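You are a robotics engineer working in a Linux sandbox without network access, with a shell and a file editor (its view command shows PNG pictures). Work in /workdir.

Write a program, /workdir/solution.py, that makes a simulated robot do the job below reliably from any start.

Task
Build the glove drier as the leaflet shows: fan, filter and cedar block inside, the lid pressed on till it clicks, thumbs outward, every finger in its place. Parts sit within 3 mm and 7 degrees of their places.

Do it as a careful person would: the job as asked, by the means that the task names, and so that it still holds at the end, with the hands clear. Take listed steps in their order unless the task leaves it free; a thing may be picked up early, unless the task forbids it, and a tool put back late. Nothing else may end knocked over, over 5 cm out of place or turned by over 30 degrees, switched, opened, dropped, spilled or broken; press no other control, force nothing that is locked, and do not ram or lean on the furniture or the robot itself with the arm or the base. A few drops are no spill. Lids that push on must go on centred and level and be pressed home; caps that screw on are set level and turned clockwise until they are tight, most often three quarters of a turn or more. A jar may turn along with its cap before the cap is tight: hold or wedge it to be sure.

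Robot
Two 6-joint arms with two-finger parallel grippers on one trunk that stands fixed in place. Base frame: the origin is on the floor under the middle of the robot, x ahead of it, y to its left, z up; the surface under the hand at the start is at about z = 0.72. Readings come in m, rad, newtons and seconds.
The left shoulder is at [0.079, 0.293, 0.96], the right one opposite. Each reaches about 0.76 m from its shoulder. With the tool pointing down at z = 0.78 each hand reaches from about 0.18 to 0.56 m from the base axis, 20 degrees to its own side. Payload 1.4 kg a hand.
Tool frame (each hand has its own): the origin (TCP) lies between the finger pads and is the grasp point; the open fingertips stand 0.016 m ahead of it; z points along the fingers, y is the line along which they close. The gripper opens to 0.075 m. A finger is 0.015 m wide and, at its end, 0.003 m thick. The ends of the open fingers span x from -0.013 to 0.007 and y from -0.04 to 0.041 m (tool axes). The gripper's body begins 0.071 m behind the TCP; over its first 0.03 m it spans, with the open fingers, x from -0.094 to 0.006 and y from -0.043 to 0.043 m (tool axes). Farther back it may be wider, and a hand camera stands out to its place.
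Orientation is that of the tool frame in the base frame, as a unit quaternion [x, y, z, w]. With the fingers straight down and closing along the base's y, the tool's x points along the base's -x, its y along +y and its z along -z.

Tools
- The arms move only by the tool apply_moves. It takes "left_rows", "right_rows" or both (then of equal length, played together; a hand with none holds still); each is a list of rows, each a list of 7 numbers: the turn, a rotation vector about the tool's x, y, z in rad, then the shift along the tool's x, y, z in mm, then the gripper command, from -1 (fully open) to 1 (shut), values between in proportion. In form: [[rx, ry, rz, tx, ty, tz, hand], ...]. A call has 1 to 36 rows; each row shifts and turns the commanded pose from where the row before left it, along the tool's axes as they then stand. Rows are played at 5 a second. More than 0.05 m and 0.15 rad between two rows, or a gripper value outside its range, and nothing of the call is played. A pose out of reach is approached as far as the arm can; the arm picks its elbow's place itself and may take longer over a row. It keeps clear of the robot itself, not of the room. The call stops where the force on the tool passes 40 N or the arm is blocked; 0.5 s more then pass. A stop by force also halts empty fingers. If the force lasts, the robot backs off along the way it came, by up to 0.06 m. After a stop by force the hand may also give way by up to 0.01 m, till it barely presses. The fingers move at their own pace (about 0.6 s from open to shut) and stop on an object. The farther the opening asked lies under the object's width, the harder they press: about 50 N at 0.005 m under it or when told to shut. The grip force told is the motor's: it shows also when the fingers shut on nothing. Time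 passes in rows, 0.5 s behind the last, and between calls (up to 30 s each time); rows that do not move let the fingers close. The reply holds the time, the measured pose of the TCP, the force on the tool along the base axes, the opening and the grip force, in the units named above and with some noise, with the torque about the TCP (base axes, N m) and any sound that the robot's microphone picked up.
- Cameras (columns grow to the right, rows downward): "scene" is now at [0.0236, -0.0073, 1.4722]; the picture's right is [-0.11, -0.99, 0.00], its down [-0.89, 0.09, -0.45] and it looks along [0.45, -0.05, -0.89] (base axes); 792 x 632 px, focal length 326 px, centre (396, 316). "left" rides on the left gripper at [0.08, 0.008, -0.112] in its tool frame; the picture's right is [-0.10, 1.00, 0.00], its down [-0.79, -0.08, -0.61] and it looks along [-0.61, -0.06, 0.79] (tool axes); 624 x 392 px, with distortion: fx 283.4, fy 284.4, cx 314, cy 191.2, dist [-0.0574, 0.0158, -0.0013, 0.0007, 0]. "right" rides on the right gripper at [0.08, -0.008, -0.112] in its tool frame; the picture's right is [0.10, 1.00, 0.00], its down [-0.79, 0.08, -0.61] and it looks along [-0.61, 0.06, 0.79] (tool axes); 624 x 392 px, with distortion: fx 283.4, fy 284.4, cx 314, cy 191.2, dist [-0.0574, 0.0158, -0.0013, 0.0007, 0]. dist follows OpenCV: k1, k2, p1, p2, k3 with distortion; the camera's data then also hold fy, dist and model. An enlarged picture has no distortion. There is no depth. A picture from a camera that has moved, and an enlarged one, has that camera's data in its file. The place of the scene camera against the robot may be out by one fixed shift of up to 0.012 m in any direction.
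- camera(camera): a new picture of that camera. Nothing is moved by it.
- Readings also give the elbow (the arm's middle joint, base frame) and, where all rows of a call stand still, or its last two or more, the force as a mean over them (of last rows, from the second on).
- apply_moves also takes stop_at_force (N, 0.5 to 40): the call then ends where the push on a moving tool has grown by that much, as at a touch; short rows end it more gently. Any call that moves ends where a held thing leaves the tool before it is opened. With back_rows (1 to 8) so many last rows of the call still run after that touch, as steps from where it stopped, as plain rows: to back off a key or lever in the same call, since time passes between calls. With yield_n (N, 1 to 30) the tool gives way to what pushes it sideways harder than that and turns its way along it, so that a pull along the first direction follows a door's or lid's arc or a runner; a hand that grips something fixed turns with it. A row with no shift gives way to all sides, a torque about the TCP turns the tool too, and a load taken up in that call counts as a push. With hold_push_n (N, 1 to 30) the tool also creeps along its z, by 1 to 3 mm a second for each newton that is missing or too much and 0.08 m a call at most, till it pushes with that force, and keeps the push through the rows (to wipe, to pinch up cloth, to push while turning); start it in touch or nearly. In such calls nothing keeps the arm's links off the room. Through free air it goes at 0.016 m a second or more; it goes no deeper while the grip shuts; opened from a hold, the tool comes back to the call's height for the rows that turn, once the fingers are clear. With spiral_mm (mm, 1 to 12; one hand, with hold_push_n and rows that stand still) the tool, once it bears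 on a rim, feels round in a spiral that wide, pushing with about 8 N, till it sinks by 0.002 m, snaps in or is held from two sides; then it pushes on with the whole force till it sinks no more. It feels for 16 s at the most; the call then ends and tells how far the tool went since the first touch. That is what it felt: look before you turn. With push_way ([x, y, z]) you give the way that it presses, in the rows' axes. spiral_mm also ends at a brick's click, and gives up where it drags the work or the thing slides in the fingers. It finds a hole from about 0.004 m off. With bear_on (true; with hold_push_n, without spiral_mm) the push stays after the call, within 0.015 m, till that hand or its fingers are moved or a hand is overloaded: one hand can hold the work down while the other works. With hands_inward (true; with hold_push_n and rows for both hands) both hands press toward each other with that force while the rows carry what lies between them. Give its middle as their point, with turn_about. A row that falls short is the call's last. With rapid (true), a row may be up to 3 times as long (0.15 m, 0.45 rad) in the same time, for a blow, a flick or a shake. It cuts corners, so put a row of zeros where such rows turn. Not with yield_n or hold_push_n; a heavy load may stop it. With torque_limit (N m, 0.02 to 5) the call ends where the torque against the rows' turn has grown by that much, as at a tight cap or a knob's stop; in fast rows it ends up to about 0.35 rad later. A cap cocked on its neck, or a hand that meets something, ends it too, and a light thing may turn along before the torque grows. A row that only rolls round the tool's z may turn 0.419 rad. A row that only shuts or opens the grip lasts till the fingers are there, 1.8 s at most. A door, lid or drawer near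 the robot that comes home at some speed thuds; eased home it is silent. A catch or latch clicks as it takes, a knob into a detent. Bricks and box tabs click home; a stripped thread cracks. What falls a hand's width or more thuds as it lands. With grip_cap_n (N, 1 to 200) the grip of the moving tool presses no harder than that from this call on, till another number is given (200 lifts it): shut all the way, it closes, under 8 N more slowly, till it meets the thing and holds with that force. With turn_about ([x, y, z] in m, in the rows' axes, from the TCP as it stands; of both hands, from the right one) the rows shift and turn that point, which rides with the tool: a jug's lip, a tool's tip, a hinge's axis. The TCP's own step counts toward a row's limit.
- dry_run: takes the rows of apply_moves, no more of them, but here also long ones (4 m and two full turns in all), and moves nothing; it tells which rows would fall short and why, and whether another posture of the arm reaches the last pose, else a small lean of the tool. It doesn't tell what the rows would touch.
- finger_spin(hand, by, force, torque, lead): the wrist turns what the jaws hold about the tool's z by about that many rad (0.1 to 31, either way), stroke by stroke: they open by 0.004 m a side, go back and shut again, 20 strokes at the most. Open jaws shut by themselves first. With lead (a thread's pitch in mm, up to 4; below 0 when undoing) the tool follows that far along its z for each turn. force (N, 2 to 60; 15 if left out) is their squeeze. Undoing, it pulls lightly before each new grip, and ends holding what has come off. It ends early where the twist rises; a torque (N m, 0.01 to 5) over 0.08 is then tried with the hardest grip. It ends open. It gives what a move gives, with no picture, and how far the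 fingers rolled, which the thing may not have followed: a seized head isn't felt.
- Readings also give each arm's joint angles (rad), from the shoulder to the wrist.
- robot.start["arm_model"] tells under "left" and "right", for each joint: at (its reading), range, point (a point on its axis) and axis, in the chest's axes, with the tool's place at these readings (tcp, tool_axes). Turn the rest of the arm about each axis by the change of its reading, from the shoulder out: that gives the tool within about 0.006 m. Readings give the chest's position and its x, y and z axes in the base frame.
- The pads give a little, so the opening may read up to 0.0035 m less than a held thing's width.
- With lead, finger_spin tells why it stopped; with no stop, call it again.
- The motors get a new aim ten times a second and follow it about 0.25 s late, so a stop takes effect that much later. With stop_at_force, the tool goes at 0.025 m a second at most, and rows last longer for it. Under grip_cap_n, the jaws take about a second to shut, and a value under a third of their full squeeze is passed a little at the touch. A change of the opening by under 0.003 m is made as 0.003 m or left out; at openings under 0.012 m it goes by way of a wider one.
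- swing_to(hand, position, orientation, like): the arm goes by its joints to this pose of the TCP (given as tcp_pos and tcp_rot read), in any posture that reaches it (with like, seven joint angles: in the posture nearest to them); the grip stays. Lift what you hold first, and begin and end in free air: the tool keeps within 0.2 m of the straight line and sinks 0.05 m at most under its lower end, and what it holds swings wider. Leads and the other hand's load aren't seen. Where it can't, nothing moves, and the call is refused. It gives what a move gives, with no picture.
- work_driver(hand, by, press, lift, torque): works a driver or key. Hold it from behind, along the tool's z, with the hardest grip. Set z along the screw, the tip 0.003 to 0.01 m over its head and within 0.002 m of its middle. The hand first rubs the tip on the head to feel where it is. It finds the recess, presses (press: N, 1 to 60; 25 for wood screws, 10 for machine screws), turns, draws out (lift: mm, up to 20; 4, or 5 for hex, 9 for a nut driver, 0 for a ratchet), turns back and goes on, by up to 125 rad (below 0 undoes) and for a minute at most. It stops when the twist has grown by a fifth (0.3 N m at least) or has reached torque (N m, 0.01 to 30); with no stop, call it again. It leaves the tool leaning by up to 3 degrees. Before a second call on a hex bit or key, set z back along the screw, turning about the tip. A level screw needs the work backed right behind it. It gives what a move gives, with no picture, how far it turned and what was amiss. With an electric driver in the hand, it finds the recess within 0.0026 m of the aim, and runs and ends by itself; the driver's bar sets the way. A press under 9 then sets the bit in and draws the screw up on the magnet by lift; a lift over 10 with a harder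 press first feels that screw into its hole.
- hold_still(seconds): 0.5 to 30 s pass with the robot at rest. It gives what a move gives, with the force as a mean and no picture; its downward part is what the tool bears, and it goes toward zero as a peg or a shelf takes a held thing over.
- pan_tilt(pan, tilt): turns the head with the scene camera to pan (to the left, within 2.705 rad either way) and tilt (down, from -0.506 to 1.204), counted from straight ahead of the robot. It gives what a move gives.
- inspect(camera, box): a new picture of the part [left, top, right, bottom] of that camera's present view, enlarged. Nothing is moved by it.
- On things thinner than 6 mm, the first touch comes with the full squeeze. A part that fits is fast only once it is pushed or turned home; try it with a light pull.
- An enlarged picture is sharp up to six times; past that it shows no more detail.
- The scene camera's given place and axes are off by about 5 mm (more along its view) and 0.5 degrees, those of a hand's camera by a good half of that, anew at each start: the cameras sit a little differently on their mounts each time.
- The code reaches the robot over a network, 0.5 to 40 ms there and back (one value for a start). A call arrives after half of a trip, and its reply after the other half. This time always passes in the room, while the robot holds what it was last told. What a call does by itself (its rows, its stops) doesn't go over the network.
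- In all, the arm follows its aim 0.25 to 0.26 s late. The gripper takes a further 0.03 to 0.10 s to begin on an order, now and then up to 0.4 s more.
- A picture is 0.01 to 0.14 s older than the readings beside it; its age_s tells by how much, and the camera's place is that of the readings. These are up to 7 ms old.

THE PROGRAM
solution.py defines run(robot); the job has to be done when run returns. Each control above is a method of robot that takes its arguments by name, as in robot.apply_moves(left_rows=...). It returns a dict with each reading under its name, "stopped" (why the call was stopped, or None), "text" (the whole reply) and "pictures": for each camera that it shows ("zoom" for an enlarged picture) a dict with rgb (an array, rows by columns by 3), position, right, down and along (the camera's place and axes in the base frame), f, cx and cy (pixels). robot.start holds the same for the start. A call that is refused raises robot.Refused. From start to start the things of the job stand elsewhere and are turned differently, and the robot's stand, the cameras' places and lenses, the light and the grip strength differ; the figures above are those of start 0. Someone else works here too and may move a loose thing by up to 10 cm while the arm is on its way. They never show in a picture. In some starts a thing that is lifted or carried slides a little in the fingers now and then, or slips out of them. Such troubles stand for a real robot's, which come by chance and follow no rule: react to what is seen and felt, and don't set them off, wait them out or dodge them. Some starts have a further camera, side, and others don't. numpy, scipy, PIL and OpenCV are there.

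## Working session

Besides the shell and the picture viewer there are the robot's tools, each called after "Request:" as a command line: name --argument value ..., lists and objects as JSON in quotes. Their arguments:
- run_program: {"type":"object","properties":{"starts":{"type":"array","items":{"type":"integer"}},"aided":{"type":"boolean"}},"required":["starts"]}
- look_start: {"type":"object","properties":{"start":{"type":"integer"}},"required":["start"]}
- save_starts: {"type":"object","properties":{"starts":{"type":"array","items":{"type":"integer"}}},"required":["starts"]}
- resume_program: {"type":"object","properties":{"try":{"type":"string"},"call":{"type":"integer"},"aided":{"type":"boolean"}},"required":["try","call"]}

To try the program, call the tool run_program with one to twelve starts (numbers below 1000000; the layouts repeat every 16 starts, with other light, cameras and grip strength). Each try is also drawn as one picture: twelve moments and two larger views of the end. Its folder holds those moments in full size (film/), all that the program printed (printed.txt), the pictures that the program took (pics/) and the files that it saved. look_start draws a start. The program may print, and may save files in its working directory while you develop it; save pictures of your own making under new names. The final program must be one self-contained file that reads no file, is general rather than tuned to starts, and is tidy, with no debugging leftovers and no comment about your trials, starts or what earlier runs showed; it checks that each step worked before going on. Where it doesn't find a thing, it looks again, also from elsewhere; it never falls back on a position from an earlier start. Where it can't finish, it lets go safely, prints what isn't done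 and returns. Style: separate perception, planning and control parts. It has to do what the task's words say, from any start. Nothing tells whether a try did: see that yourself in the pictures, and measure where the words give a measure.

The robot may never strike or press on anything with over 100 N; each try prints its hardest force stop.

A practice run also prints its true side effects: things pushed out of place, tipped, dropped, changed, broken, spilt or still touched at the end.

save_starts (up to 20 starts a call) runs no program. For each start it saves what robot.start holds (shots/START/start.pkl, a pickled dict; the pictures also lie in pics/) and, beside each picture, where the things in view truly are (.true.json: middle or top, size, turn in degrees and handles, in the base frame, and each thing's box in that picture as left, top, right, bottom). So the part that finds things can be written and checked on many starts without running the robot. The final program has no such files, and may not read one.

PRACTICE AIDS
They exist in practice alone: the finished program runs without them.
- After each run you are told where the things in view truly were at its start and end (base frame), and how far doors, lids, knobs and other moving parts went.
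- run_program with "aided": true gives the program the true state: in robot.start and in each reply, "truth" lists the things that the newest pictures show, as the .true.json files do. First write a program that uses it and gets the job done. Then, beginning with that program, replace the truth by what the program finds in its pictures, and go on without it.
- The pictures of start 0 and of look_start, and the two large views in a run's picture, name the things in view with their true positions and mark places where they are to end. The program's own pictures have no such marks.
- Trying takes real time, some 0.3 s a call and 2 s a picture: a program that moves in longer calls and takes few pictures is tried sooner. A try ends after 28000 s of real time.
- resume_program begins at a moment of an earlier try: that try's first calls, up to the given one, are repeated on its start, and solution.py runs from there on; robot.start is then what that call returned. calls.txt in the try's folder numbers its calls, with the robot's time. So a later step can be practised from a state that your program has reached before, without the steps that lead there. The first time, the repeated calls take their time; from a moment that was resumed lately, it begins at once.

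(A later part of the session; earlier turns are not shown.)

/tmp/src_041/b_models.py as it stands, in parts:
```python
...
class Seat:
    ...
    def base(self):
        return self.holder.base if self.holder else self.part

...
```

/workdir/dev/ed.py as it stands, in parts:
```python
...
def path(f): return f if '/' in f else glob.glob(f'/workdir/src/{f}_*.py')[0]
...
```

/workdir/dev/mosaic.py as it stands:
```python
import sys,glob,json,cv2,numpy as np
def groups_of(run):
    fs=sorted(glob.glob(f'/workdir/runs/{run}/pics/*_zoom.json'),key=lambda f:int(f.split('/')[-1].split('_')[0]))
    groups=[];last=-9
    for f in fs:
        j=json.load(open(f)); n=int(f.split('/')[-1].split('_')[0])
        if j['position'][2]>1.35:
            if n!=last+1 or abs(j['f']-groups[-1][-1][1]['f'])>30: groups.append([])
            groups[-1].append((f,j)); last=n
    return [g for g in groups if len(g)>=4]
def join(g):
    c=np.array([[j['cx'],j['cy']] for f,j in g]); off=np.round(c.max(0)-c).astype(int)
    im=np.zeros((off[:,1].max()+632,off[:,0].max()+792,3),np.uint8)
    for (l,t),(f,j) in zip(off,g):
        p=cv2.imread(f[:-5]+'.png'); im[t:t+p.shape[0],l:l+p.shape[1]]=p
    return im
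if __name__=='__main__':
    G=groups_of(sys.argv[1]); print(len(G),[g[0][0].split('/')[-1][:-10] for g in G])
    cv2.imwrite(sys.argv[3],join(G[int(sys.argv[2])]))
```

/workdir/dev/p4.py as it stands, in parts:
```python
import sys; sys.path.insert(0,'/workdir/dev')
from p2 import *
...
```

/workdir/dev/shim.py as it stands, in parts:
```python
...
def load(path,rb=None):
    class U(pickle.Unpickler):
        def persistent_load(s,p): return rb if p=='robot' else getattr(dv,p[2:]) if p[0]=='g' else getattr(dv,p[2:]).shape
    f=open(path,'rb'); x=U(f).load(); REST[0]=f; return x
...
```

Request:
run_program --starts '[1004,2007,3007,4003,5014,6011,7008,8001,9010,10004,11013,12008]'

```text
start 1004: the program ran to its end; ended at 1578 s after 1460 calls; force stops 0; side effects: none; picture: runs/043_start1004/film.png
truly, at the start (base frame, m): glove drier base middle [0.47, -0.05, 0.752], turned -90.0 degrees; fan wheel middle [0.266, 0.231, 0.741], turned -159.0 degrees; air filter middle [0.355, -0.431, 0.744], turned -45.0 degrees; cedar block middle [0.27, -0.338, 0.741], turned -100.0 degrees; wrist tube middle [0.374, 0.411, 0.754], turned 106.0 degrees; drier palm middle [0.44, 0.194, 0.768], turned -105.0 degrees; little finger tube middle [0.505, 0.113, 0.754], turned 59.0 degrees; medium finger tube middle [0.456, 0.352, 0.761], turned 26.0 degrees; long finger tube middle [0.525, 0.145, 0.766], turned -90.0 degrees; medium finger tube middle [0.558, 0.254, 0.761], turned 36.0 degrees; thumb tube middle [0.256, 0.321, 0.753], turned -172.0 degrees; wrist tube middle [0.348, -0.346, 0.758], turned 120.0 degrees; drier palm middle [0.62, -0.413, 0.734], turned -92.0 degrees; little finger tube middle [0.39, -0.257, 0.754], turned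 132.0 degrees; medium finger tube middle [0.59, -0.03, 0.752], turned -90.0 degrees; long finger tube middle [0.525, -0.445, 0.766], turned -90.0 degrees
truly, at the end (base frame, m): glove drier base middle [0.47, -0.05, 0.752], turned -90.0 degrees; fan wheel middle [0.47, -0.05, 0.753], turned 81.0 degrees; wrist tube middle [0.47, 0.022, 0.809], turned -90.0 degrees; drier palm middle [0.471, 0.035, 0.859], turned 90.0 degrees; little finger tube middle [0.471, -0.015, 0.907], turned -60.0 degrees; medium finger tube middle [0.471, 0.01, 0.914], turned 12.0 degrees; long finger tube middle [0.471, 0.033, 0.92], turned -108.0 degrees; medium finger tube middle [0.471, 0.057, 0.914], turned 6.0 degrees; thumb tube middle [0.472, 0.085, 0.882], turned -101.0 degrees; wrist tube middle [0.47, -0.122, 0.809], turned -91.0 degrees; drier palm middle [0.469, -0.135, 0.859], turned -91.0 degrees; little finger tube middle [0.471, -0.086, 0.907], turned -107.0 degrees; medium finger tube middle [0.469, -0.157, 0.914], turned 90.0 degrees; long finger tube middle [0.469, -0.134, 0.92], turned -2.0 degrees; medium finger tube middle [0.47, -0.11, 0.914], turned -178.0 degrees; thumb tube middle [0.468, -0.185, 0.882], turned 55.0 degrees
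right palm: the right palm has shifted in the fingers
the glove drier is built

start 2007: the program ran to its end; ended at 1785 s after 1709 calls; force stops 0; side effects: none; picture: runs/043_start2007/film.png
truly, at the start (base frame, m): glove drier base middle [0.47, 0.0, 0.752], turned -90.0 degrees; fan wheel middle [0.267, 0.395, 0.741], turned -172.0 degrees; air filter middle [0.309, -0.416, 0.744], turned -112.0 degrees; cedar block middle [0.439, -0.2, 0.741], turned -168.0 degrees; wrist tube middle [0.388, 0.275, 0.758], turned 151.0 degrees; drier palm middle [0.451, 0.407, 0.768], turned -87.0 degrees; little finger tube middle [0.588, 0.03, 0.745], turned 150.0 degrees; medium finger tube middle [0.388, 0.473, 0.728], turned -176.0 degrees; long finger tube middle [0.525, 0.195, 0.766], turned -90.0 degrees; medium finger tube middle [0.466, 0.234, 0.761], turned -76.0 degrees; thumb tube middle [0.212, 0.291, 0.729], turned 86.0 degrees; wrist tube middle [0.255, -0.352, 0.758], turned 69.0 degrees; drier palm middle [0.423, -0.437, 0.768], turned -88.0 degrees; little finger tube middle [0.353, -0.339, 0.754], turned -169.0 degrees; medium finger tube middle [0.611, -0.008, 0.737], turned -82.0 degrees; long finger tube middle [0.525, -0.395, 0.766], turned -90.0 degrees
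truly, at the end (base frame, m): glove drier base middle [0.47, 0.0, 0.752], turned -90.0 degrees; fan wheel middle [0.471, 0.0, 0.753], turned -159.0 degrees; cedar block middle [0.471, 0.088, 0.749], turned -89.0 degrees; wrist tube middle [0.47, 0.072, 0.809], turned 90.0 degrees; drier palm middle [0.47, 0.085, 0.859], turned 90.0 degrees; little finger tube middle [0.47, 0.036, 0.907], turned -10.0 degrees; medium finger tube middle [0.469, -0.108, 0.914], turned -158.0 degrees; long finger tube middle [0.47, 0.084, 0.92], turned -151.0 degrees; medium finger tube middle [0.47, 0.06, 0.914], turned -80.0 degrees; thumb tube middle [0.468, -0.135, 0.882], turned -26.0 degrees; wrist tube middle [0.47, -0.072, 0.809], turned -91.0 degrees; drier palm middle [0.47, -0.085, 0.859], turned -92.0 degrees; little finger tube middle [0.472, -0.036, 0.907], turned -47.0 degrees; medium finger tube middle [0.471, -0.06, 0.914], turned -24.0 degrees; long finger tube middle [0.47, -0.083, 0.92], turned 28.0 degrees; medium finger tube middle [0.47, 0.108, 0.914], turned -152.0 degrees
fan: the fan isn't seen where it was
the fan isn't where it was
right thumb: the right thumb has shifted in the fingers
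the glove drier is built

start 3007: the program ran to its end; ended at 1757 s after 1462 calls; force stops 0; side effects: none; picture: runs/043_start3007/film.png
truly, at the start (base frame, m): glove drier base middle [0.47, 0.0, 0.752], turned -90.0 degrees; fan wheel middle [0.365, 0.413, 0.741], turned 20.0 degrees; air filter middle [0.369, -0.163, 0.744], turned 95.0 degrees; cedar block middle [0.31, -0.202, 0.741], turned 4.0 degrees; wrist tube middle [0.313, 0.288, 0.758], turned -6.0 degrees; drier palm middle [0.407, 0.219, 0.768], turned -110.0 degrees; little finger tube middle [0.594, 0.145, 0.745], turned -123.0 degrees; medium finger tube middle [0.263, 0.333, 0.761], turned -67.0 degrees; long finger tube middle [0.525, 0.195, 0.766], turned -90.0 degrees; medium finger tube middle [0.611, 0.233, 0.732], turned 73.0 degrees; thumb tube middle [0.607, 0.381, 0.729], turned 83.0 degrees; wrist tube middle [0.439, -0.414, 0.758], turned -65.0 degrees; drier palm middle [0.562, -0.496, 0.734], turned -173.0 degrees; little finger tube middle [0.324, -0.413, 0.754], turned -103.0 degrees; medium finger tube middle [0.624, -0.301, 0.752], turned 89.0 degrees; long finger tube middle [0.525, -0.395, 0.766], turned -90.0 degrees
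truly, at the end (base frame, m): glove drier base middle [0.471, 0.0, 0.752], turned -90.0 degrees; fan wheel middle [0.471, -0.001, 0.753], turned 65.0 degrees; air filter middle [0.47, -0.08, 0.752], turned 90.0 degrees; cedar block middle [0.472, 0.088, 0.749], turned -90.0 degrees; wrist tube middle [0.471, 0.072, 0.809], turned 90.0 degrees; drier palm middle [0.471, 0.085, 0.859], turned 89.0 degrees; little finger tube middle [0.47, 0.036, 0.907], turned -154.0 degrees; medium finger tube middle [0.471, 0.06, 0.914], turned 22.0 degrees; long finger tube middle [0.471, 0.084, 0.92], turned -122.0 degrees; medium finger tube middle [0.47, -0.108, 0.914], turned -117.0 degrees; thumb tube middle [0.469, -0.136, 0.882], turned -103.0 degrees; wrist tube middle [0.471, -0.072, 0.809], turned -90.0 degrees; drier palm middle [0.47, -0.085, 0.859], turned -91.0 degrees; little finger tube middle [0.471, -0.036, 0.907], turned 45.0 degrees; medium finger tube middle [0.471, -0.06, 0.914], turned 176.0 degrees; long finger tube middle [0.47, -0.084, 0.92], turned -3.0 degrees
cedar block: the cedar block doesn't enter its seat
right wrist tube: the wrist tube isn't seen where it was
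the wrist tube isn't where it was
the glove drier is built

start 4003: the program ran to its end; ended at 2099 s after 1919 calls; force stops 0; side effects: none; picture: runs/043_start4003/film.png
truly, at the start (base frame, m): glove drier base middle [0.47, 0.0, 0.752], turned -90.0 degrees; fan wheel middle [0.567, 0.437, 0.741], turned 135.0 degrees; air filter middle [0.279, -0.465, 0.73], turned 90.0 degrees; cedar block middle [0.288, -0.333, 0.741], turned -96.0 degrees; wrist tube middle [0.365, 0.201, 0.758], turned 174.0 degrees; drier palm middle [0.411, 0.509, 0.734], turned -12.0 degrees; little finger tube middle [0.491, 0.318, 0.754], turned 95.0 degrees; medium finger tube middle [0.413, 0.206, 0.761], turned -78.0 degrees; long finger tube middle [0.525, 0.195, 0.766], turned -90.0 degrees; medium finger tube middle [0.61, 0.069, 0.752], turned 95.0 degrees; thumb tube middle [0.246, 0.289, 0.753], turned -86.0 degrees; wrist tube middle [0.45, -0.278, 0.758], turned -50.0 degrees; drier palm middle [0.463, -0.438, 0.768], turned -173.0 degrees; little finger tube middle [0.416, -0.175, 0.754], turned -1.0 degrees; medium finger tube middle [0.487, -0.16, 0.761], turned -178.0 degrees; long finger tube middle [0.525, -0.395, 0.766], turned -90.0 degrees
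truly, at the end (base frame, m): glove drier base middle [0.471, -0.001, 0.752], turned -90.0 degrees; fan wheel middle [0.471, -0.001, 0.753], turned 61.0 degrees; cedar block middle [0.471, 0.086, 0.749], turned 91.0 degrees; wrist tube middle [0.471, 0.071, 0.809], turned 90.0 degrees; drier palm middle [0.471, -0.086, 0.859], turned -91.0 degrees; little finger tube middle [0.472, 0.034, 0.907], turned 127.0 degrees; medium finger tube middle [0.471, 0.106, 0.914], turned -47.0 degrees; long finger tube middle [0.472, 0.082, 0.92], turned -118.0 degrees; medium finger tube middle [0.471, 0.058, 0.914], turned -176.0 degrees; thumb tube middle [0.471, 0.134, 0.882], turned 5.0 degrees; wrist tube middle [0.471, -0.073, 0.809], turned -91.0 degrees; drier palm middle [0.472, 0.084, 0.859], turned 90.0 degrees; little finger tube middle [0.472, -0.036, 0.907], turned -2.0 degrees; medium finger tube middle [0.471, -0.061, 0.914], turned -179.0 degrees; long finger tube middle [0.471, -0.084, 0.92], turned 29.0 degrees; medium finger tube middle [0.471, -0.108, 0.914], turned 146.0 degrees
cedar block: the cedar block doesn't enter its seat
filter: the right arm was stopped: stopped in row 7 (right hand): the held thing left the tool; the commanded pose is now the measured one
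lid: the left arm was stopped: stopped in row 6 (left hand): the held thing left the tool; the commanded pose is now the measured one
the glove drier is built

start 5014: the program ran to its end; ended at 1315 s after 1103 calls; force stops 0; side effects: none; picture: runs/043_start5014/film.png
truly, at the start (base frame, m): glove drier base middle [0.47, 0.0, 0.752], turned -90.0 degrees; fan wheel middle [0.427, 0.251, 0.741], turned 8.0 degrees; air filter middle [0.364, -0.265, 0.744], turned -165.0 degrees; cedar block middle [0.435, -0.21, 0.741], turned -66.0 degrees; wrist tube middle [0.285, 0.429, 0.758], turned 44.0 degrees; drier palm middle [0.576, 0.416, 0.768], turned -120.0 degrees; little finger tube middle [0.568, 0.086, 0.754], turned 113.0 degrees; medium finger tube middle [0.388, 0.417, 0.761], turned 174.0 degrees; long finger tube middle [0.525, 0.195, 0.766], turned -90.0 degrees; medium finger tube middle [0.493, 0.225, 0.761], turned 163.0 degrees; thumb tube middle [0.362, 0.223, 0.753], turned 31.0 degrees; wrist tube middle [0.287, -0.218, 0.758], turned -109.0 degrees; drier palm middle [0.288, -0.432, 0.768], turned 149.0 degrees; little finger tube middle [0.307, -0.163, 0.754], turned 179.0 degrees; medium finger tube middle [0.485, -0.258, 0.761], turned -128.0 degrees; long finger tube middle [0.525, -0.395, 0.766], turned -90.0 degrees
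truly, at the end (base frame, m): glove drier base middle [0.471, 0.0, 0.752], turned -90.0 degrees; fan wheel middle [0.471, 0.0, 0.753], turned -97.0 degrees; wrist tube middle [0.471, 0.072, 0.809], turned 90.0 degrees; drier palm middle [0.47, 0.085, 0.859], turned 92.0 degrees; little finger tube middle [0.472, 0.036, 0.907], turned -37.0 degrees; medium finger tube middle [0.471, 0.06, 0.914], turned -168.0 degrees; long finger tube middle [0.47, 0.084, 0.92], turned -148.0 degrees; medium finger tube middle [0.47, 0.108, 0.914], turned 149.0 degrees; thumb tube middle [0.468, 0.136, 0.882], turned 124.0 degrees; wrist tube middle [0.471, -0.073, 0.809], turned 90.0 degrees; drier palm middle [0.471, -0.086, 0.859], turned -90.0 degrees; little finger tube middle [0.471, -0.037, 0.907], turned 30.0 degrees; medium finger tube middle [0.471, -0.109, 0.914], turned -112.0 degrees; long finger tube middle [0.471, -0.085, 0.92], turned -13.0 degrees; medium finger tube middle [0.471, -0.061, 0.914], turned -161.0 degrees; thumb tube middle [0.471, -0.137, 0.882], turned 130.0 degrees
the glove drier is built

start 6011: the program ran to its end; ended at 1358 s after 1147 calls; force stops 0; side effects: none; picture: runs/043_start6011/film.png
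truly, at the start (base frame, m): glove drier base middle [0.47, 0.0, 0.752], turned -90.0 degrees; fan wheel middle [0.592, 0.406, 0.738], turned 166.0 degrees; air filter middle [0.27, -0.335, 0.744], turned -19.0 degrees; cedar block middle [0.286, -0.447, 0.739], turned -81.0 degrees; wrist tube middle [0.521, 0.401, 0.758], turned -100.0 degrees; drier palm middle [0.413, 0.219, 0.768], turned 146.0 degrees; little finger tube middle [0.607, 0.226, 0.728], turned -94.0 degrees; medium finger tube middle [0.408, 0.311, 0.761], turned -79.0 degrees; long finger tube middle [0.525, 0.195, 0.766], turned -90.0 degrees; medium finger tube middle [0.6, 0.161, 0.752], turned -122.0 degrees; thumb tube middle [0.457, 0.332, 0.753], turned 59.0 degrees; wrist tube middle [0.375, -0.285, 0.758], turned 69.0 degrees; drier palm middle [0.457, -0.356, 0.768], turned -79.0 degrees; little finger tube middle [0.354, -0.339, 0.754], turned 53.0 degrees; medium finger tube middle [0.565, -0.044, 0.761], turned 148.0 degrees; long finger tube middle [0.525, -0.395, 0.766], turned -90.0 degrees
truly, at the end (base frame, m): glove drier base middle [0.471, 0.0, 0.752], turned -90.0 degrees; fan wheel middle [0.471, 0.0, 0.753], turned 133.0 degrees; wrist tube middle [0.471, 0.072, 0.809], turned -90.0 degrees; drier palm middle [0.471, 0.085, 0.859], turned 90.0 degrees; little finger tube middle [0.471, -0.035, 0.907], turned -112.0 degrees; medium finger tube middle [0.472, 0.108, 0.914], turned -49.0 degrees; long finger tube middle [0.471, 0.084, 0.92], turned -135.0 degrees; medium finger tube middle [0.471, 0.06, 0.914], turned 166.0 degrees; thumb tube middle [0.471, 0.136, 0.882], turned 88.0 degrees; wrist tube middle [0.471, -0.072, 0.809], turned 90.0 degrees; drier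 palm middle [0.472, -0.085, 0.859], turned -90.0 degrees; little finger tube middle [0.471, 0.036, 0.907], turned 9.0 degrees; medium finger tube middle [0.471, -0.107, 0.914], turned 116.0 degrees; long finger tube middle [0.472, -0.083, 0.92], turned 58.0 degrees; medium finger tube middle [0.471, -0.059, 0.914], turned -18.0 degrees; thumb tube middle [0.471, -0.135, 0.882], turned -56.0 degrees
the glove drier is built

start 7008: the program ran to its end; ended at 1529 s after 1368 calls; force stops 0; side effects: none; picture: runs/043_start7008/film.png
truly, at the start (base frame, m): glove drier base middle [0.47, 0.0, 0.752], turned -90.0 degrees; fan wheel middle [0.417, 0.377, 0.741], turned 118.0 degrees; air filter middle [0.407, -0.45, 0.743], turned -176.0 degrees; cedar block middle [0.262, -0.438, 0.741], turned -174.0 degrees; wrist tube middle [0.248, 0.256, 0.758], turned 47.0 degrees; drier palm middle [0.303, 0.202, 0.768], turned 180.0 degrees; little finger tube middle [0.615, 0.081, 0.745], turned -97.0 degrees; medium finger tube middle [0.33, 0.286, 0.761], turned 118.0 degrees; long finger tube middle [0.525, 0.195, 0.766], turned -90.0 degrees; medium finger tube middle [0.589, -0.013, 0.752], turned 60.0 degrees; thumb tube middle [0.302, 0.339, 0.753], turned 152.0 degrees; wrist tube middle [0.254, -0.376, 0.758], turned 45.0 degrees; drier palm middle [0.392, -0.289, 0.768], turned 67.0 degrees; little finger tube middle [0.422, -0.165, 0.754], turned 26.0 degrees; medium finger tube middle [0.575, 0.128, 0.761], turned -97.0 degrees; long finger tube middle [0.525, -0.395, 0.766], turned -90.0 degrees
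truly, at the end (base frame, m): glove drier base middle [0.47, -0.001, 0.752], turned -90.0 degrees; fan wheel middle [0.47, -0.001, 0.753], turned -17.0 degrees; wrist tube middle [0.471, 0.072, 0.809], turned -90.0 degrees; drier palm middle [0.47, 0.085, 0.859], turned 91.0 degrees; little finger tube middle [0.471, 0.036, 0.907], turned 130.0 degrees; medium finger tube middle [0.471, -0.06, 0.914], turned 148.0 degrees; long finger tube middle [0.47, 0.083, 0.92], turned -135.0 degrees; medium finger tube middle [0.47, 0.108, 0.914], turned 180.0 degrees; thumb tube middle [0.47, 0.135, 0.882], turned -162.0 degrees; wrist tube middle [0.471, -0.072, 0.809], turned 90.0 degrees; drier palm middle [0.471, -0.085, 0.859], turned -90.0 degrees; little finger tube middle [0.47, -0.036, 0.907], turned -110.0 degrees; medium finger tube middle [0.47, 0.06, 0.914], turned -6.0 degrees; long finger tube middle [0.471, -0.084, 0.92], turned 30.0 degrees; medium finger tube middle [0.471, -0.108, 0.914], turned 85.0 degrees; thumb tube middle [0.471, -0.136, 0.882], turned 109.0 degrees
right index finger: the right arm was stopped: stopped in row 18 (right hand): the held thing left the tool; the commanded pose is now the measured one
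the glove drier is built

start 8001: the program ran to its end; ended at 1608 s after 1498 calls; force stops 0; side effects: none; picture: runs/043_start8001/film.png
truly, at the start (base frame, m): glove drier base middle [0.42, -0.1, 0.752], turned -90.0 degrees; fan wheel middle [0.369, 0.139, 0.741], turned -14.0 degrees; air filter middle [0.428, -0.499, 0.744], turned 171.0 degrees; cedar block middle [0.182, -0.364, 0.738], turned 98.0 degrees; wrist tube middle [0.231, 0.227, 0.758], turned 166.0 degrees; drier palm middle [0.247, 0.33, 0.768], turned -173.0 degrees; little finger tube middle [0.546, 0.207, 0.745], turned 111.0 degrees; medium finger tube middle [0.217, 0.175, 0.761], turned 180.0 degrees; long finger tube middle [0.475, 0.095, 0.766], turned -90.0 degrees; medium finger tube middle [0.51, 0.171, 0.761], turned -155.0 degrees; thumb tube middle [0.295, 0.182, 0.753], turned -61.0 degrees; wrist tube middle [0.375, -0.291, 0.758], turned 162.0 degrees; drier palm middle [0.375, -0.414, 0.768], turned -90.0 degrees; little finger tube middle [0.368, -0.508, 0.754], turned 3.0 degrees; medium finger tube middle [0.514, 0.006, 0.761], turned -121.0 degrees; long finger tube middle [0.475, -0.495, 0.766], turned -90.0 degrees
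truly, at the end (base frame, m): glove drier base middle [0.421, -0.1, 0.752], turned -90.0 degrees; fan wheel middle [0.421, -0.1, 0.753], turned -104.0 degrees; wrist tube middle [0.421, -0.028, 0.809], turned 90.0 degrees; drier palm middle [0.421, -0.015, 0.859], turned 91.0 degrees; little finger tube middle [0.422, -0.064, 0.907], turned 113.0 degrees; medium finger tube middle [0.421, -0.041, 0.914], turned -29.0 degrees; long finger tube middle [0.421, -0.017, 0.92], turned -134.0 degrees; medium finger tube middle [0.421, 0.007, 0.914], turned -155.0 degrees; thumb tube middle [0.421, 0.035, 0.882], turned 12.0 degrees; wrist tube middle [0.421, -0.172, 0.809], turned -89.0 degrees; drier palm middle [0.42, -0.185, 0.859], turned -89.0 degrees; little finger tube middle [0.42, -0.136, 0.907], turned 140.0 degrees; medium finger tube middle [0.42, -0.16, 0.914], turned 104.0 degrees; long finger tube middle [0.42, -0.184, 0.92], turned 33.0 degrees; medium finger tube middle [0.421, -0.208, 0.914], turned 38.0 degrees; thumb tube middle [0.421, -0.236, 0.882], turned -34.0 degrees
the long finger isn't where it was
the glove drier is built

start 9010: the program ran to its end; ended at 1396 s after 1391 calls; force stops 0; side effects: none; picture: runs/043_start9010/film.png
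truly, at the start (base frame, m): glove drier base middle [0.42, -0.05, 0.752], turned -90.0 degrees; fan wheel middle [0.212, 0.259, 0.741], turned 27.0 degrees; air filter middle [0.363, -0.259, 0.744], turned -4.0 degrees; cedar block middle [0.309, -0.336, 0.741], turned 118.0 degrees; wrist tube middle [0.495, 0.376, 0.758], turned -1.0 degrees; drier palm middle [0.311, 0.315, 0.768], turned 99.0 degrees; little finger tube middle [0.576, 0.104, 0.745], turned 81.0 degrees; medium finger tube middle [0.349, 0.156, 0.761], turned 112.0 degrees; long finger tube middle [0.475, 0.145, 0.766], turned -90.0 degrees; medium finger tube middle [0.42, 0.251, 0.761], turned -119.0 degrees; thumb tube middle [0.314, 0.221, 0.753], turned -21.0 degrees; wrist tube middle [0.308, -0.233, 0.758], turned -24.0 degrees; drier palm middle [0.264, -0.544, 0.734], turned -17.0 degrees; little finger tube middle [0.363, -0.461, 0.754], turned -109.0 degrees; medium finger tube middle [0.525, 0.058, 0.761], turned -116.0 degrees; long finger tube middle [0.475, -0.445, 0.766], turned -90.0 degrees
truly, at the end (base frame, m): glove drier base middle [0.42, -0.05, 0.752], turned -90.0 degrees; fan wheel middle [0.421, -0.051, 0.753], turned 146.0 degrees; wrist tube middle [0.42, 0.022, 0.809], turned -90.0 degrees; drier palm middle [0.421, 0.035, 0.859], turned 90.0 degrees; little finger tube middle [0.421, -0.014, 0.907], turned -99.0 degrees; medium finger tube middle [0.421, 0.057, 0.914], turned -172.0 degrees; long finger tube middle [0.42, 0.034, 0.92], turned -105.0 degrees; medium finger tube middle [0.421, 0.009, 0.914], turned -119.0 degrees; thumb tube middle [0.421, 0.085, 0.882], turned 38.0 degrees; wrist tube middle [0.42, -0.122, 0.809], turned 90.0 degrees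; drier palm middle [0.42, -0.135, 0.859], turned -91.0 degrees; little finger tube middle [0.42, -0.086, 0.907], turned 40.0 degrees; medium finger tube middle [0.42, -0.11, 0.914], turned 109.0 degrees; long finger tube middle [0.419, -0.133, 0.92], turned 60.0 degrees; medium finger tube middle [0.419, -0.158, 0.914], turned 134.0 degrees; thumb tube middle [0.42, -0.185, 0.882], turned -32.0 degrees
the palm isn't where it was
the glove drier is built

start 10004: the program ran to its end; ended at 1638 s after 1538 calls; force stops 0; side effects: none; picture: runs/043_start10004/film.png
truly, at the start (base frame, m): glove drier base middle [0.42, -0.05, 0.752], turned -90.0 degrees; fan wheel middle [0.202, 0.211, 0.741], turned -95.0 degrees; air filter middle [0.252, -0.44, 0.744], turned -166.0 degrees; cedar block middle [0.198, -0.239, 0.741], turned -7.0 degrees; wrist tube middle [0.294, 0.302, 0.758], turned -102.0 degrees; drier palm middle [0.289, 0.186, 0.768], turned 74.0 degrees; little finger tube middle [0.5, -0.051, 0.754], turned 37.0 degrees; medium finger tube middle [0.252, 0.398, 0.752], turned 153.0 degrees; long finger tube middle [0.475, 0.145, 0.766], turned -90.0 degrees; medium finger tube middle [0.483, 0.257, 0.761], turned -96.0 degrees; thumb tube middle [0.344, 0.306, 0.753], turned 105.0 degrees; wrist tube middle [0.358, -0.231, 0.758], turned 57.0 degrees; drier palm middle [0.397, -0.555, 0.734], turned 174.0 degrees; little finger tube middle [0.252, -0.266, 0.754], turned -175.0 degrees; medium finger tube middle [0.526, -0.299, 0.761], turned 28.0 degrees; long finger tube middle [0.475, -0.445, 0.766], turned -90.0 degrees
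truly, at the end (base frame, m): glove drier base middle [0.42, -0.05, 0.752], turned -90.0 degrees; wrist tube middle [0.421, 0.022, 0.809], turned 90.0 degrees; drier palm middle [0.42, 0.036, 0.859], turned 91.0 degrees; little finger tube middle [0.42, -0.087, 0.907], turned 52.0 degrees; medium finger tube middle [0.421, 0.01, 0.914], turned -131.0 degrees; long finger tube middle [0.42, 0.034, 0.92], turned -122.0 degrees; medium finger tube middle [0.42, 0.058, 0.914], turned -34.0 degrees; thumb tube middle [0.42, 0.086, 0.882], turned -90.0 degrees; wrist tube middle [0.42, -0.122, 0.809], turned 90.0 degrees; drier palm middle [0.42, -0.136, 0.859], turned -89.0 degrees; little finger tube middle [0.421, -0.014, 0.907], turned -25.0 degrees; medium finger tube middle [0.42, -0.11, 0.914], turned -168.0 degrees; long finger tube middle [0.42, -0.135, 0.92], turned 17.0 degrees; medium finger tube middle [0.421, -0.158, 0.914], turned 92.0 degrees; thumb tube middle [0.421, -0.186, 0.882], turned 48.0 degrees; glove drier lid middle [0.42, -0.05, 0.785], turned -90.0 degrees
the medium finger isn't where it was
the glove drier is built

start 11013: the program ran to its end; ended at 1518 s after 1483 calls; force stops 0; side effects: none; picture: runs/043_start11013/film.png
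truly, at the start (base frame, m): glove drier base middle [0.42, 0.05, 0.752], turned -90.0 degrees; fan wheel middle [0.23, 0.422, 0.741], turned -32.0 degrees; air filter middle [0.258, -0.137, 0.744], turned -123.0 degrees; cedar block middle [0.182, -0.262, 0.738], turned -82.0 degrees; wrist tube middle [0.291, 0.315, 0.758], turned -79.0 degrees; drier palm middle [0.361, 0.391, 0.769], turned -82.0 degrees; little finger tube middle [0.521, 0.218, 0.754], turned -113.0 degrees; medium finger tube middle [0.294, 0.417, 0.761], turned -165.0 degrees; long finger tube middle [0.475, 0.245, 0.766], turned -90.0 degrees; medium finger tube middle [0.555, 0.259, 0.752], turned -90.0 degrees; thumb tube middle [0.514, 0.444, 0.753], turned -15.0 degrees; wrist tube middle [0.317, -0.206, 0.758], turned -168.0 degrees; drier palm middle [0.375, -0.364, 0.768], turned -97.0 degrees; little finger tube middle [0.455, -0.398, 0.745], turned 168.0 degrees; medium finger tube middle [0.517, 0.097, 0.761], turned 52.0 degrees; long finger tube middle [0.475, -0.345, 0.766], turned -90.0 degrees
truly, at the end (base frame, m): glove drier base middle [0.42, 0.05, 0.752], turned -90.0 degrees; fan wheel middle [0.42, 0.05, 0.753], turned 133.0 degrees; wrist tube middle [0.421, 0.121, 0.809], turned -91.0 degrees; drier palm middle [0.421, 0.135, 0.859], turned 88.0 degrees; little finger tube middle [0.419, 0.085, 0.907], turned -146.0 degrees; medium finger tube middle [0.42, 0.109, 0.914], turned -123.0 degrees; long finger tube middle [0.421, 0.133, 0.92], turned -93.0 degrees; medium finger tube middle [0.422, 0.157, 0.914], turned -106.0 degrees; thumb tube middle [0.423, 0.185, 0.882], turned -47.0 degrees; wrist tube middle [0.42, -0.022, 0.809], turned -90.0 degrees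; drier palm middle [0.421, -0.035, 0.859], turned -90.0 degrees; little finger tube middle [0.421, 0.014, 0.907], turned -117.0 degrees; medium finger tube middle [0.42, -0.01, 0.914], turned -128.0 degrees; long finger tube middle [0.42, -0.033, 0.92], turned 61.0 degrees; medium finger tube middle [0.421, -0.058, 0.914], turned 131.0 degrees; thumb tube middle [0.421, -0.085, 0.882], turned -87.0 degrees
fan: the fan isn't seen where it was
the glove drier is built

start 12008: the program ran to its end; ended at 1351 s after 1105 calls; force stops 0; side effects: none; picture: runs/043_start12008/film.png
truly, at the start (base frame, m): glove drier base middle [0.426, -0.034, 0.752], turned -89.0 degrees; fan wheel middle [0.248, 0.216, 0.741], turned -115.0 degrees; air filter middle [0.334, -0.24, 0.744], turned 180.0 degrees; cedar block middle [0.237, -0.44, 0.741], turned -27.0 degrees; wrist tube middle [0.393, 0.394, 0.758], turned 121.0 degrees; drier palm middle [0.329, 0.336, 0.768], turned -89.0 degrees; little finger tube middle [0.47, 0.198, 0.754], turned 76.0 degrees; medium finger tube middle [0.257, 0.316, 0.761], turned -98.0 degrees; long finger tube middle [0.478, 0.162, 0.766], turned -89.0 degrees; medium finger tube middle [0.523, 0.236, 0.761], turned -158.0 degrees; thumb tube middle [0.383, 0.17, 0.753], turned 149.0 degrees; wrist tube middle [0.244, -0.286, 0.758], turned -156.0 degrees; drier palm middle [0.386, -0.264, 0.768], turned -105.0 degrees; little finger tube middle [0.343, -0.445, 0.754], turned -106.0 degrees; medium finger tube middle [0.629, -0.357, 0.752], turned -118.0 degrees; long finger tube middle [0.488, -0.428, 0.766], turned -89.0 degrees
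truly, at the end (base frame, m): glove drier base middle [0.427, -0.033, 0.752], turned -89.0 degrees; fan wheel middle [0.427, -0.033, 0.753], turned 137.0 degrees; air filter middle [0.428, -0.113, 0.752], turned 91.0 degrees; wrist tube middle [0.426, 0.039, 0.809], turned 92.0 degrees; drier palm middle [0.425, 0.052, 0.859], turned 92.0 degrees; little finger tube middle [0.428, 0.003, 0.907], turned 109.0 degrees; medium finger tube middle [0.427, 0.027, 0.914], turned -20.0 degrees; long finger tube middle [0.425, 0.05, 0.92], turned -101.0 degrees; medium finger tube middle [0.424, 0.074, 0.914], turned 174.0 degrees; thumb tube middle [0.423, 0.102, 0.882], turned -165.0 degrees; wrist tube middle [0.429, -0.105, 0.809], turned -88.0 degrees; drier palm middle [0.429, -0.118, 0.859], turned -88.0 degrees; little finger tube middle [0.428, -0.069, 0.907], turned 46.0 degrees; medium finger tube middle [0.43, -0.14, 0.914], turned -115.0 degrees; long finger tube middle [0.429, -0.116, 0.92], turned 64.0 degrees; medium finger tube middle [0.428, -0.092, 0.914], turned -49.0 degrees
the glove drier is built
```

```bash
cd /workdir; cp -r src /tmp/src_043; python3 dev/inside.py /tmp/in.jpg 043_start1004,.47,-.05 043_start2007,.47,0 043_start3007,.47,0 043_start4003,.47,0 043_start5014,.47,0 043_start6011,.47,0 043_start7008,.47,0 043_start8001,.42,-.1 043_start9010,.42,-.05 043_start10004,.42,-.05 043_start11013,.42,.05 043_start12008,.427,-.033; cat > dev/ends.py <<'P'
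import sys; sys.path.insert(0,'/workdir/dev')
from mosaic import *
tiles=[]
for arg in sys.argv[2:]:
    run,x,y=arg.split(','); g=groups_of(run)[-1]; im=join(g); j=g[0][1]
    d=np.array([float(x),float(y),.84])-j['position']; w=d@j['along']; cx=max(k['cx'] for _,k in g); cy=max(k['cy'] for _,k in g)
    u=int(d@j['right']/w*j['f']+cx); v=int(d@j['down']/w*j['f']+cy); r=j['f']/w
    t=cv2.resize(im[max(int(v-.1*r),0):int(v+.11*r),int(u-.18*r):int(u+.18*r)],(430,250)); cv2.putText(t,run[9:],(4,16),0,.55,(0,0,255),2); tiles.append(t)
while len(tiles)%3: tiles.append(tiles[0]*0)
cv2.imwrite(sys.argv[1],np.vstack([np.hstack(tiles[k:k+3]) for k in range(0,len(tiles),3)]))
P
python3 dev/ends.py /tmp/en.jpg 043_start1004,.47,-.05 043_start2007,.47,0 043_start3007,.47,0 043_start4003,.47,0 043_start5014,.47,0 043_start6011,.47,0 043_start7008,.47,0 043_start8001,.42,-.1 043_start9010,.42,-.05 043_start10004,.42,-.05 043_start11013,.42,.05 043_start12008,.427,-.033; ls runs/039_start120 | head -20; sed -n '/^class Seat/,$p' src/b_models.py; grep -n "PALM = \|WRIST_TUBE = \|^THUMB\|Kind(" src/b_models.py
```

```text
class Seat:
    """A place in the drier for one part of a kind, given in the axes of the part that holds it."""

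    def __init__(self, name, kind, holder=None, at=(0, 0, 0), yaw=0):
        self.name, self.kind, self.holder = name, kind, holder
        self.local = pose(rot(Z * yaw), np.array(at) * MM)
        self.part, self.presses, self.clicked = None, 0, False

    @property
    def T(self):
        return (self.holder.part or self.holder).T @ self.local

    @property
    def base(self):
        return self.holder.base if self.holder else self.part

    def symmetry_of(self, part):
        """The turn of the seat that brings it nearest to how a part stands."""
        return max(self.kind.symmetries, key=lambda S: np.trace(inv(self.T @ S) @ part.T))

    def misfit(self, part):
        """How far a part is beside the seat, how far above it, and by what angle it is off."""
        D = inv(self.T @ self.symmetry_of(part)) @ part.T
        return norm(D[:2, 3]), D[2, 3], angle_between(D[:3, 2], Z) if self.kind.round else norm(rotvec(D[:3, :3]))

    def guides(self, part):
        """Whether a part is far enough in to need no more than a push."""
        aside, gap, angle = self.misfit(part)
        return part.kind is self.kind and aside < 2.5 * MM and angle < 5 * DEG and -4.5 * MM < gap < self.kind.sinks * .6

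    def holds(self, part):
        """Whether a part sits right in it."""
        aside, gap, angle = self.misfit(part)
        return part.kind is self.kind and aside < 2 * MM and angle < 4 * DEG and -4.5 * MM < gap < 1.9 * MM

    def fill(self, part):
        part.hang_from(self.holder.part)
        part.T, part.doubtful, self.part = blend(self.T, part.T @ inv(self.symmetry_of(part)), .3), False, part


def leaflet_steps():
    """The base's seat, and the other seats in the leaflet's order; a hand's fingers go in shortest first."""
    base = Seat("base", BASE)
    lid = Seat("lid", LID, base, (0, 0, 47))
    steps = [Seat("cedar block", CEDAR, base, (0, 88, 8)), Seat("filter", FILTER, base, (0, -80, 8)),
             Seat("fan", FAN, base, (0, 0, 12.2)), lid]
    wrists = {"left": Seat("left wrist tube", WRIST_TUBE, lid, (0, 72, 4)),
              "right": Seat("right wrist tube", WRIST_TUBE, lid, (0, -72, 4), np.pi)}
    palms = {side: Seat(f"{side} palm", PALM, wrist, (0, 0, 40.2)) for side, wrist in wrists.items()}
    fingers = [("thumb", THUMB, 64.2, 38.5), ("little finger", LITTLE, -36, 61.6), ("ring finger", MEDIUM, -12, 61.6),
               ("index finger", MEDIUM, 36, 61.6), ("middle finger", LONG, 12, 61.6)]
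    steps += [*wrists.values(), *palms.values()]
    steps += [Seat(f"{side} {name}", kind, palm, (0, y, z)) for side, palm in palms.items() for name, kind, y, z in fingers]
    return base, steps
181:    return Kind(name, tube_shape(radius, height, colour), hue, 24, [Z, X], grasps, lying, 17, (0, 2, 6))
184:BASE = Kind("base", base_shape(), "white", 1, [Z])
185:CEDAR = Kind("cedar block", Shape([Solid(box(15, 25, (0, 24)), (180, 88, 55), 1.2)]), "rust", 2, [Z, X, Y],
192:FILTER = Kind("filter", filter_shape(), "blue", 2, [Z, Y, X],
198:FAN = Kind("fan", fan_shape(), "black", 24, [Z, X],
206:LID = Kind("lid", lid_shape(), "white", 2, [Z],
209:WRIST_TUBE = Kind("wrist tube", wrist_shape(), "black", 2, [Z, X, Y],
216:PALM = Kind("palm", palm_shape(), "white", 1, [Z, X, -X],
225:THUMB = tube_kind("thumb", 9, 48, "rust", (235, 120, 40))ls: cannot access 'runs/039_start120': No such file or directory
```

View /tmp/in.jpg

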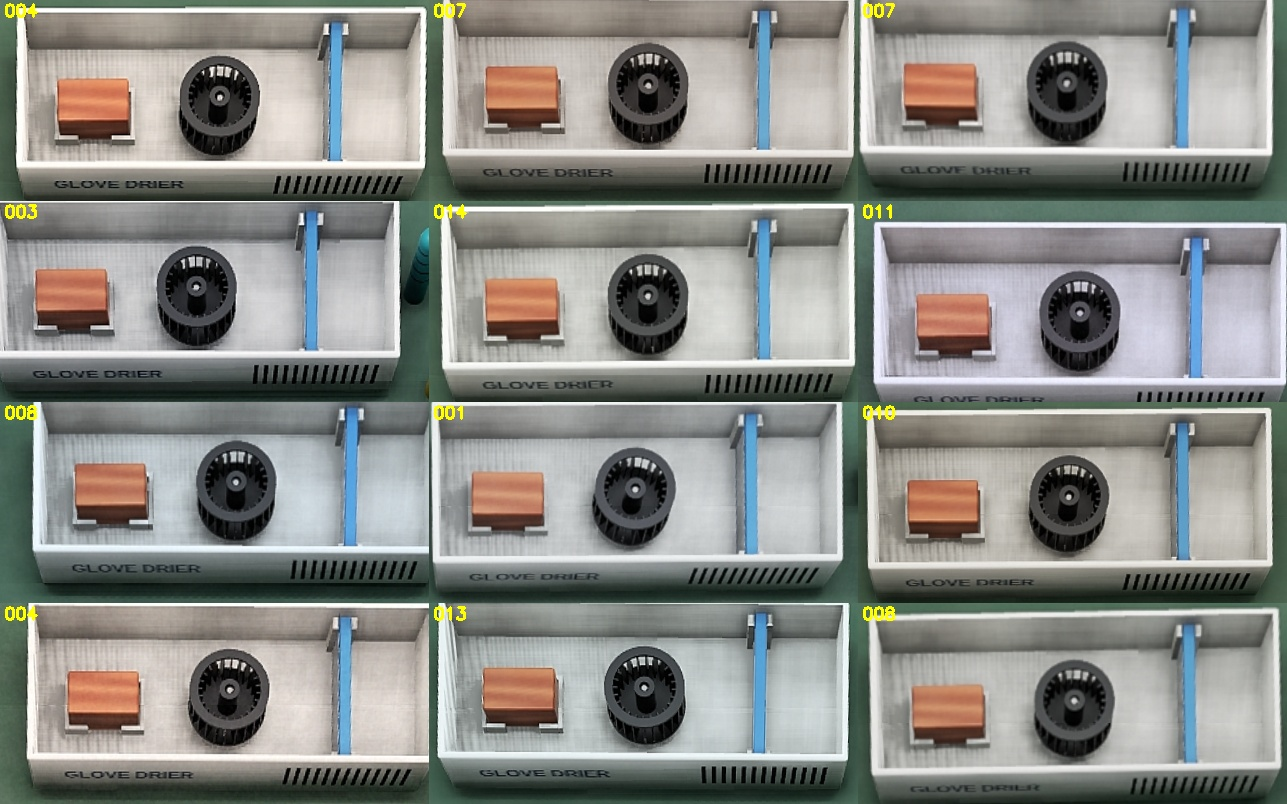

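View /tmp/en.jpg

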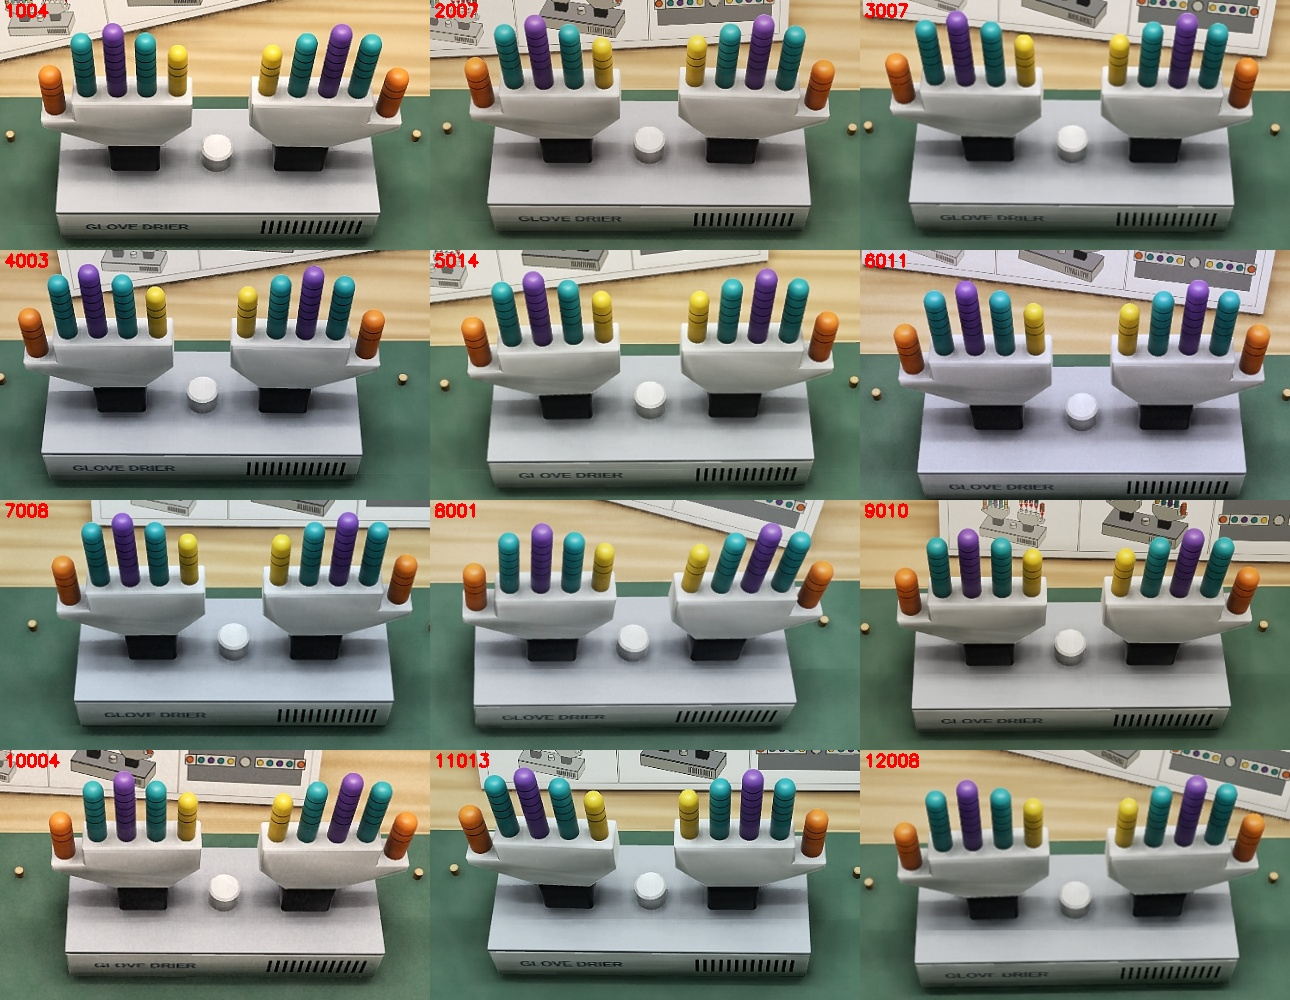

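```bash
cd /workdir; ls -d runs/03[89]_* | tr '\n' ' '; d=$(ls -d runs/039_* | head -1); ls $d | head -20; grep -n "truth" dev/shim.py | head -20; sed -n 206,229p src/b_models.py; grep -n "palm" $d/printed.txt | head -30 | cut -c1-220
```

```text
runs/038_start108 runs/038_start109 runs/038_start110 runs/038_start111 runs/038_start113 runs/038_start116 runs/038_start117 runs/038_start119 runs/038_start120 runs/038_start121 runs/038_start122 runs/038_start123 runs/039_start119 runs/039_start124 runs/039_start125 runs/039_start126 runs/039_start127 runs/039_start128 runs/039_start129 runs/039_start130 runs/039_start131 runs/039_start132 runs/039_start133 runs/039_start135 calls.txt
ck.txt
ck_0.pkl
ck_1.pkl
ck_10.pkl
ck_11.pkl
ck_12.pkl
ck_13.pkl
ck_14.pkl
ck_15.pkl
ck_16.pkl
ck_2.pkl
ck_3.pkl
ck_4.pkl
ck_5.pkl
ck_6.pkl
ck_7.pkl
ck_8.pkl
ck_9.pkl
film
21:def vs_truth(p):
22:    tru=RB[0].last.get('truth'); c=[t for t in tru or [] if TK.get(t['name']) is getattr(p,'kind',0)]
35:    pickle.dump(([(c0+k,v.f,v.centre) for k,v in enumerate(PICS)],RB[0].last.get('truth'),sys._getframe(2).f_code.co_qualname,sys._getframe(3).f_code.co_qualname),open(f'lk/{N[0]:03d}.pkl','ab'))
39:    log(f'   [{N[0]}] tool {norm(d[:3])*1e3:.1f}/{norm(d[3:])/DEG:.1f} ag {a[:,0]@a[:,1]/a[:,1].sum():.2f}',*([f'{r[p][0]:.2f}/{r[p][1]:.0f} d {norm(twist(L0,p.local)[:3])*1e3:.1f}/{norm(twist(L0,p.local)[3:])/DEG:.1f}',state(),vs_truth(p)] if p else []))
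60:    log('  closer',r1(spot),*[p.name for p in instead],'->',*[f'{p.name}{"?"*int(p.doubtful)} {p.merit:.2f} {r1(p.middle)} tilt {np.arccos(p.T[2,2])/DEG:.0f} {vs_truth(p)}' for p in new])
86:    if KEEP[0] and s.missing(): os.makedirs('ov',exist_ok=True); dump((survey,s.missing(),seats,k,RB[0].last.get('truth')),RB[0],f'ov/{N[0]:03d}{"c" if survey.witness else "s"}.pkl')
89:        b=s.world.all_of(BASE)[0]; tru=RB[0].last.get('truth') or []; tb=[t for t in tru if TK.get(t['name']) is BASE]; off=(b.middle-tb[0]['centre'])*[1,1,0] if tb else 0
LID = Kind("lid", lid_shape(), "white", 2, [Z],
           [grasp for k in range(12) for grasp in grasps_across(rot(Z * k * 15 * DEG) @ Y, 28, [(0, 0, 22.5)], leans(30))],
           (), 6, (30,))
WRIST_TUBE = Kind("wrist tube", wrist_shape(), "black", 2, [Z, X, Y],
                  grasps_across(X, 30, [(0, 0, 32)], leans(67.5)) + grasps_across(Y, 44, [(0, 0, 32)], leans(67.5), .1),
                  grasps_across(X, 18, [(0, 0, 58)], leans(60), 2, bite=13)
                  + grasps_across(Y, 30, [(0, 0, 58)], leans(60), 2, bite=13)
                  + grasps_across(Y, 44, [(0, 0, 26)], leans(60, 15), 1, -X, 7)
                  + grasps_across(X, 30, [(0, 0, 26)], leans(60, 15), 1, -Y, 5),
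                  18, (8, 16, 27))
PALM = Kind("palm", palm_shape(), "white", 1, [Z, X, -X],
            grasps_across(X, 28, [(0, 0, 53)], leans(67.5)),
            grasps_across(X, 28, [(0, -30, 61), (0, 30, 61)], leans(60), 3, bite=20)
            + grasps_across(Y, 32.8, [(0, 0, 78)], leans(45), 2, bite=13)
            + [grasp for up in (X, -X)
               for grasp in grasps_across(Y, 32.8, [(0, 0, 71)], leans(60), 2, -up, 8)
               + grasps_across(Y, 32.8, [(0, 0, 75)], leans(45, 5), 4, -up, 4.5)
               + grasps_across(Z, 61, [30.5 * Z + 14 * up], leans(45), 3, -up, 10.5)],
            18, (8, 16, 27))
THUMB = tube_kind("thumb", 9, 48, "rust", (235, 120, 40))
LITTLE = tube_kind("little finger", 7.5, 50, "yellow", (232, 200, 50))
MEDIUM = tube_kind("medium finger", 8, 64, "teal", (35, 160, 160))
LONG = tube_kind("long finger", 8, 75, "purple", (125, 70, 175))
TUBES = THUMB, LITTLE, MEDIUM, LONG
```

```bash
cd /workdir; cat > /tmp/t2.py <<'P'
import sys; sys.path.insert(0,'/workdir/dev')
from shim import *
import pickle,glob
def truths(run):
    for f in sorted(glob.glob(f'runs/{run}/lk/*.pkl')):
        with open(f,'rb') as h:
            while True:
                try: r=pickle.load(h)
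                except EOFError: break
                yield int(f[-7:-4]),r[1],r[2],r[3]
first=True
for run in sys.argv[1:]:
    out={1:[],-1:[]}; base=None
    for n,tru,a,b in truths(run):
        if not tru: continue
        if first: print([t for t in tru if 'palm' in t['name']][:1]); first=False
        for t in tru:
            if 'base' in t['name']: base=t
        for t in tru:
            if 'palm' in t['name'] and base and abs(t['centre'][2]-.859)<.003 and abs(t['centre'][0]-base['centre'][0])<.004:
                s=1 if t['centre'][1]>base['centre'][1] else -1
                key=[k for k in t if 'turn' in k or 'yaw' in k][0]
                yaw=(t[key]-base[key]+90)%180-90
                k=sum(('finger' in u['name'] or 'thumb' in u['name']) and u['centre'][2]>.87 and abs(u['centre'][0]-base['centre'][0])<.006 and s*(u['centre'][1]-base['centre'][1])>0 for u in tru)
                e=f'{k}:{yaw:+.0f}'
                if not out[s] or out[s][-1].split(':')[1]!=e.split(':')[1]: out[s].append(e.replace(':',b.split('.')[-1][:3]+':'))
    print(run,'L',*out[1],'| R',*out[-1])
P
python3 /tmp/t2.py $(ls runs | grep "^03[89]_")
```

```text
Traceback (most recent call last):
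  File "/tmp/t2.py", line 14, in <module>
    for n,tru,a,b in truths(run):
                     ~~~~~~^^^^^
  File "/tmp/t2.py", line 8, in truths
    try: r=pickle.load(h)
           ~~~~~~~~~~~^^^
_pickle.UnpicklingError: A load persistent id instruction was encountered, but no persistent_load function was specified.
```

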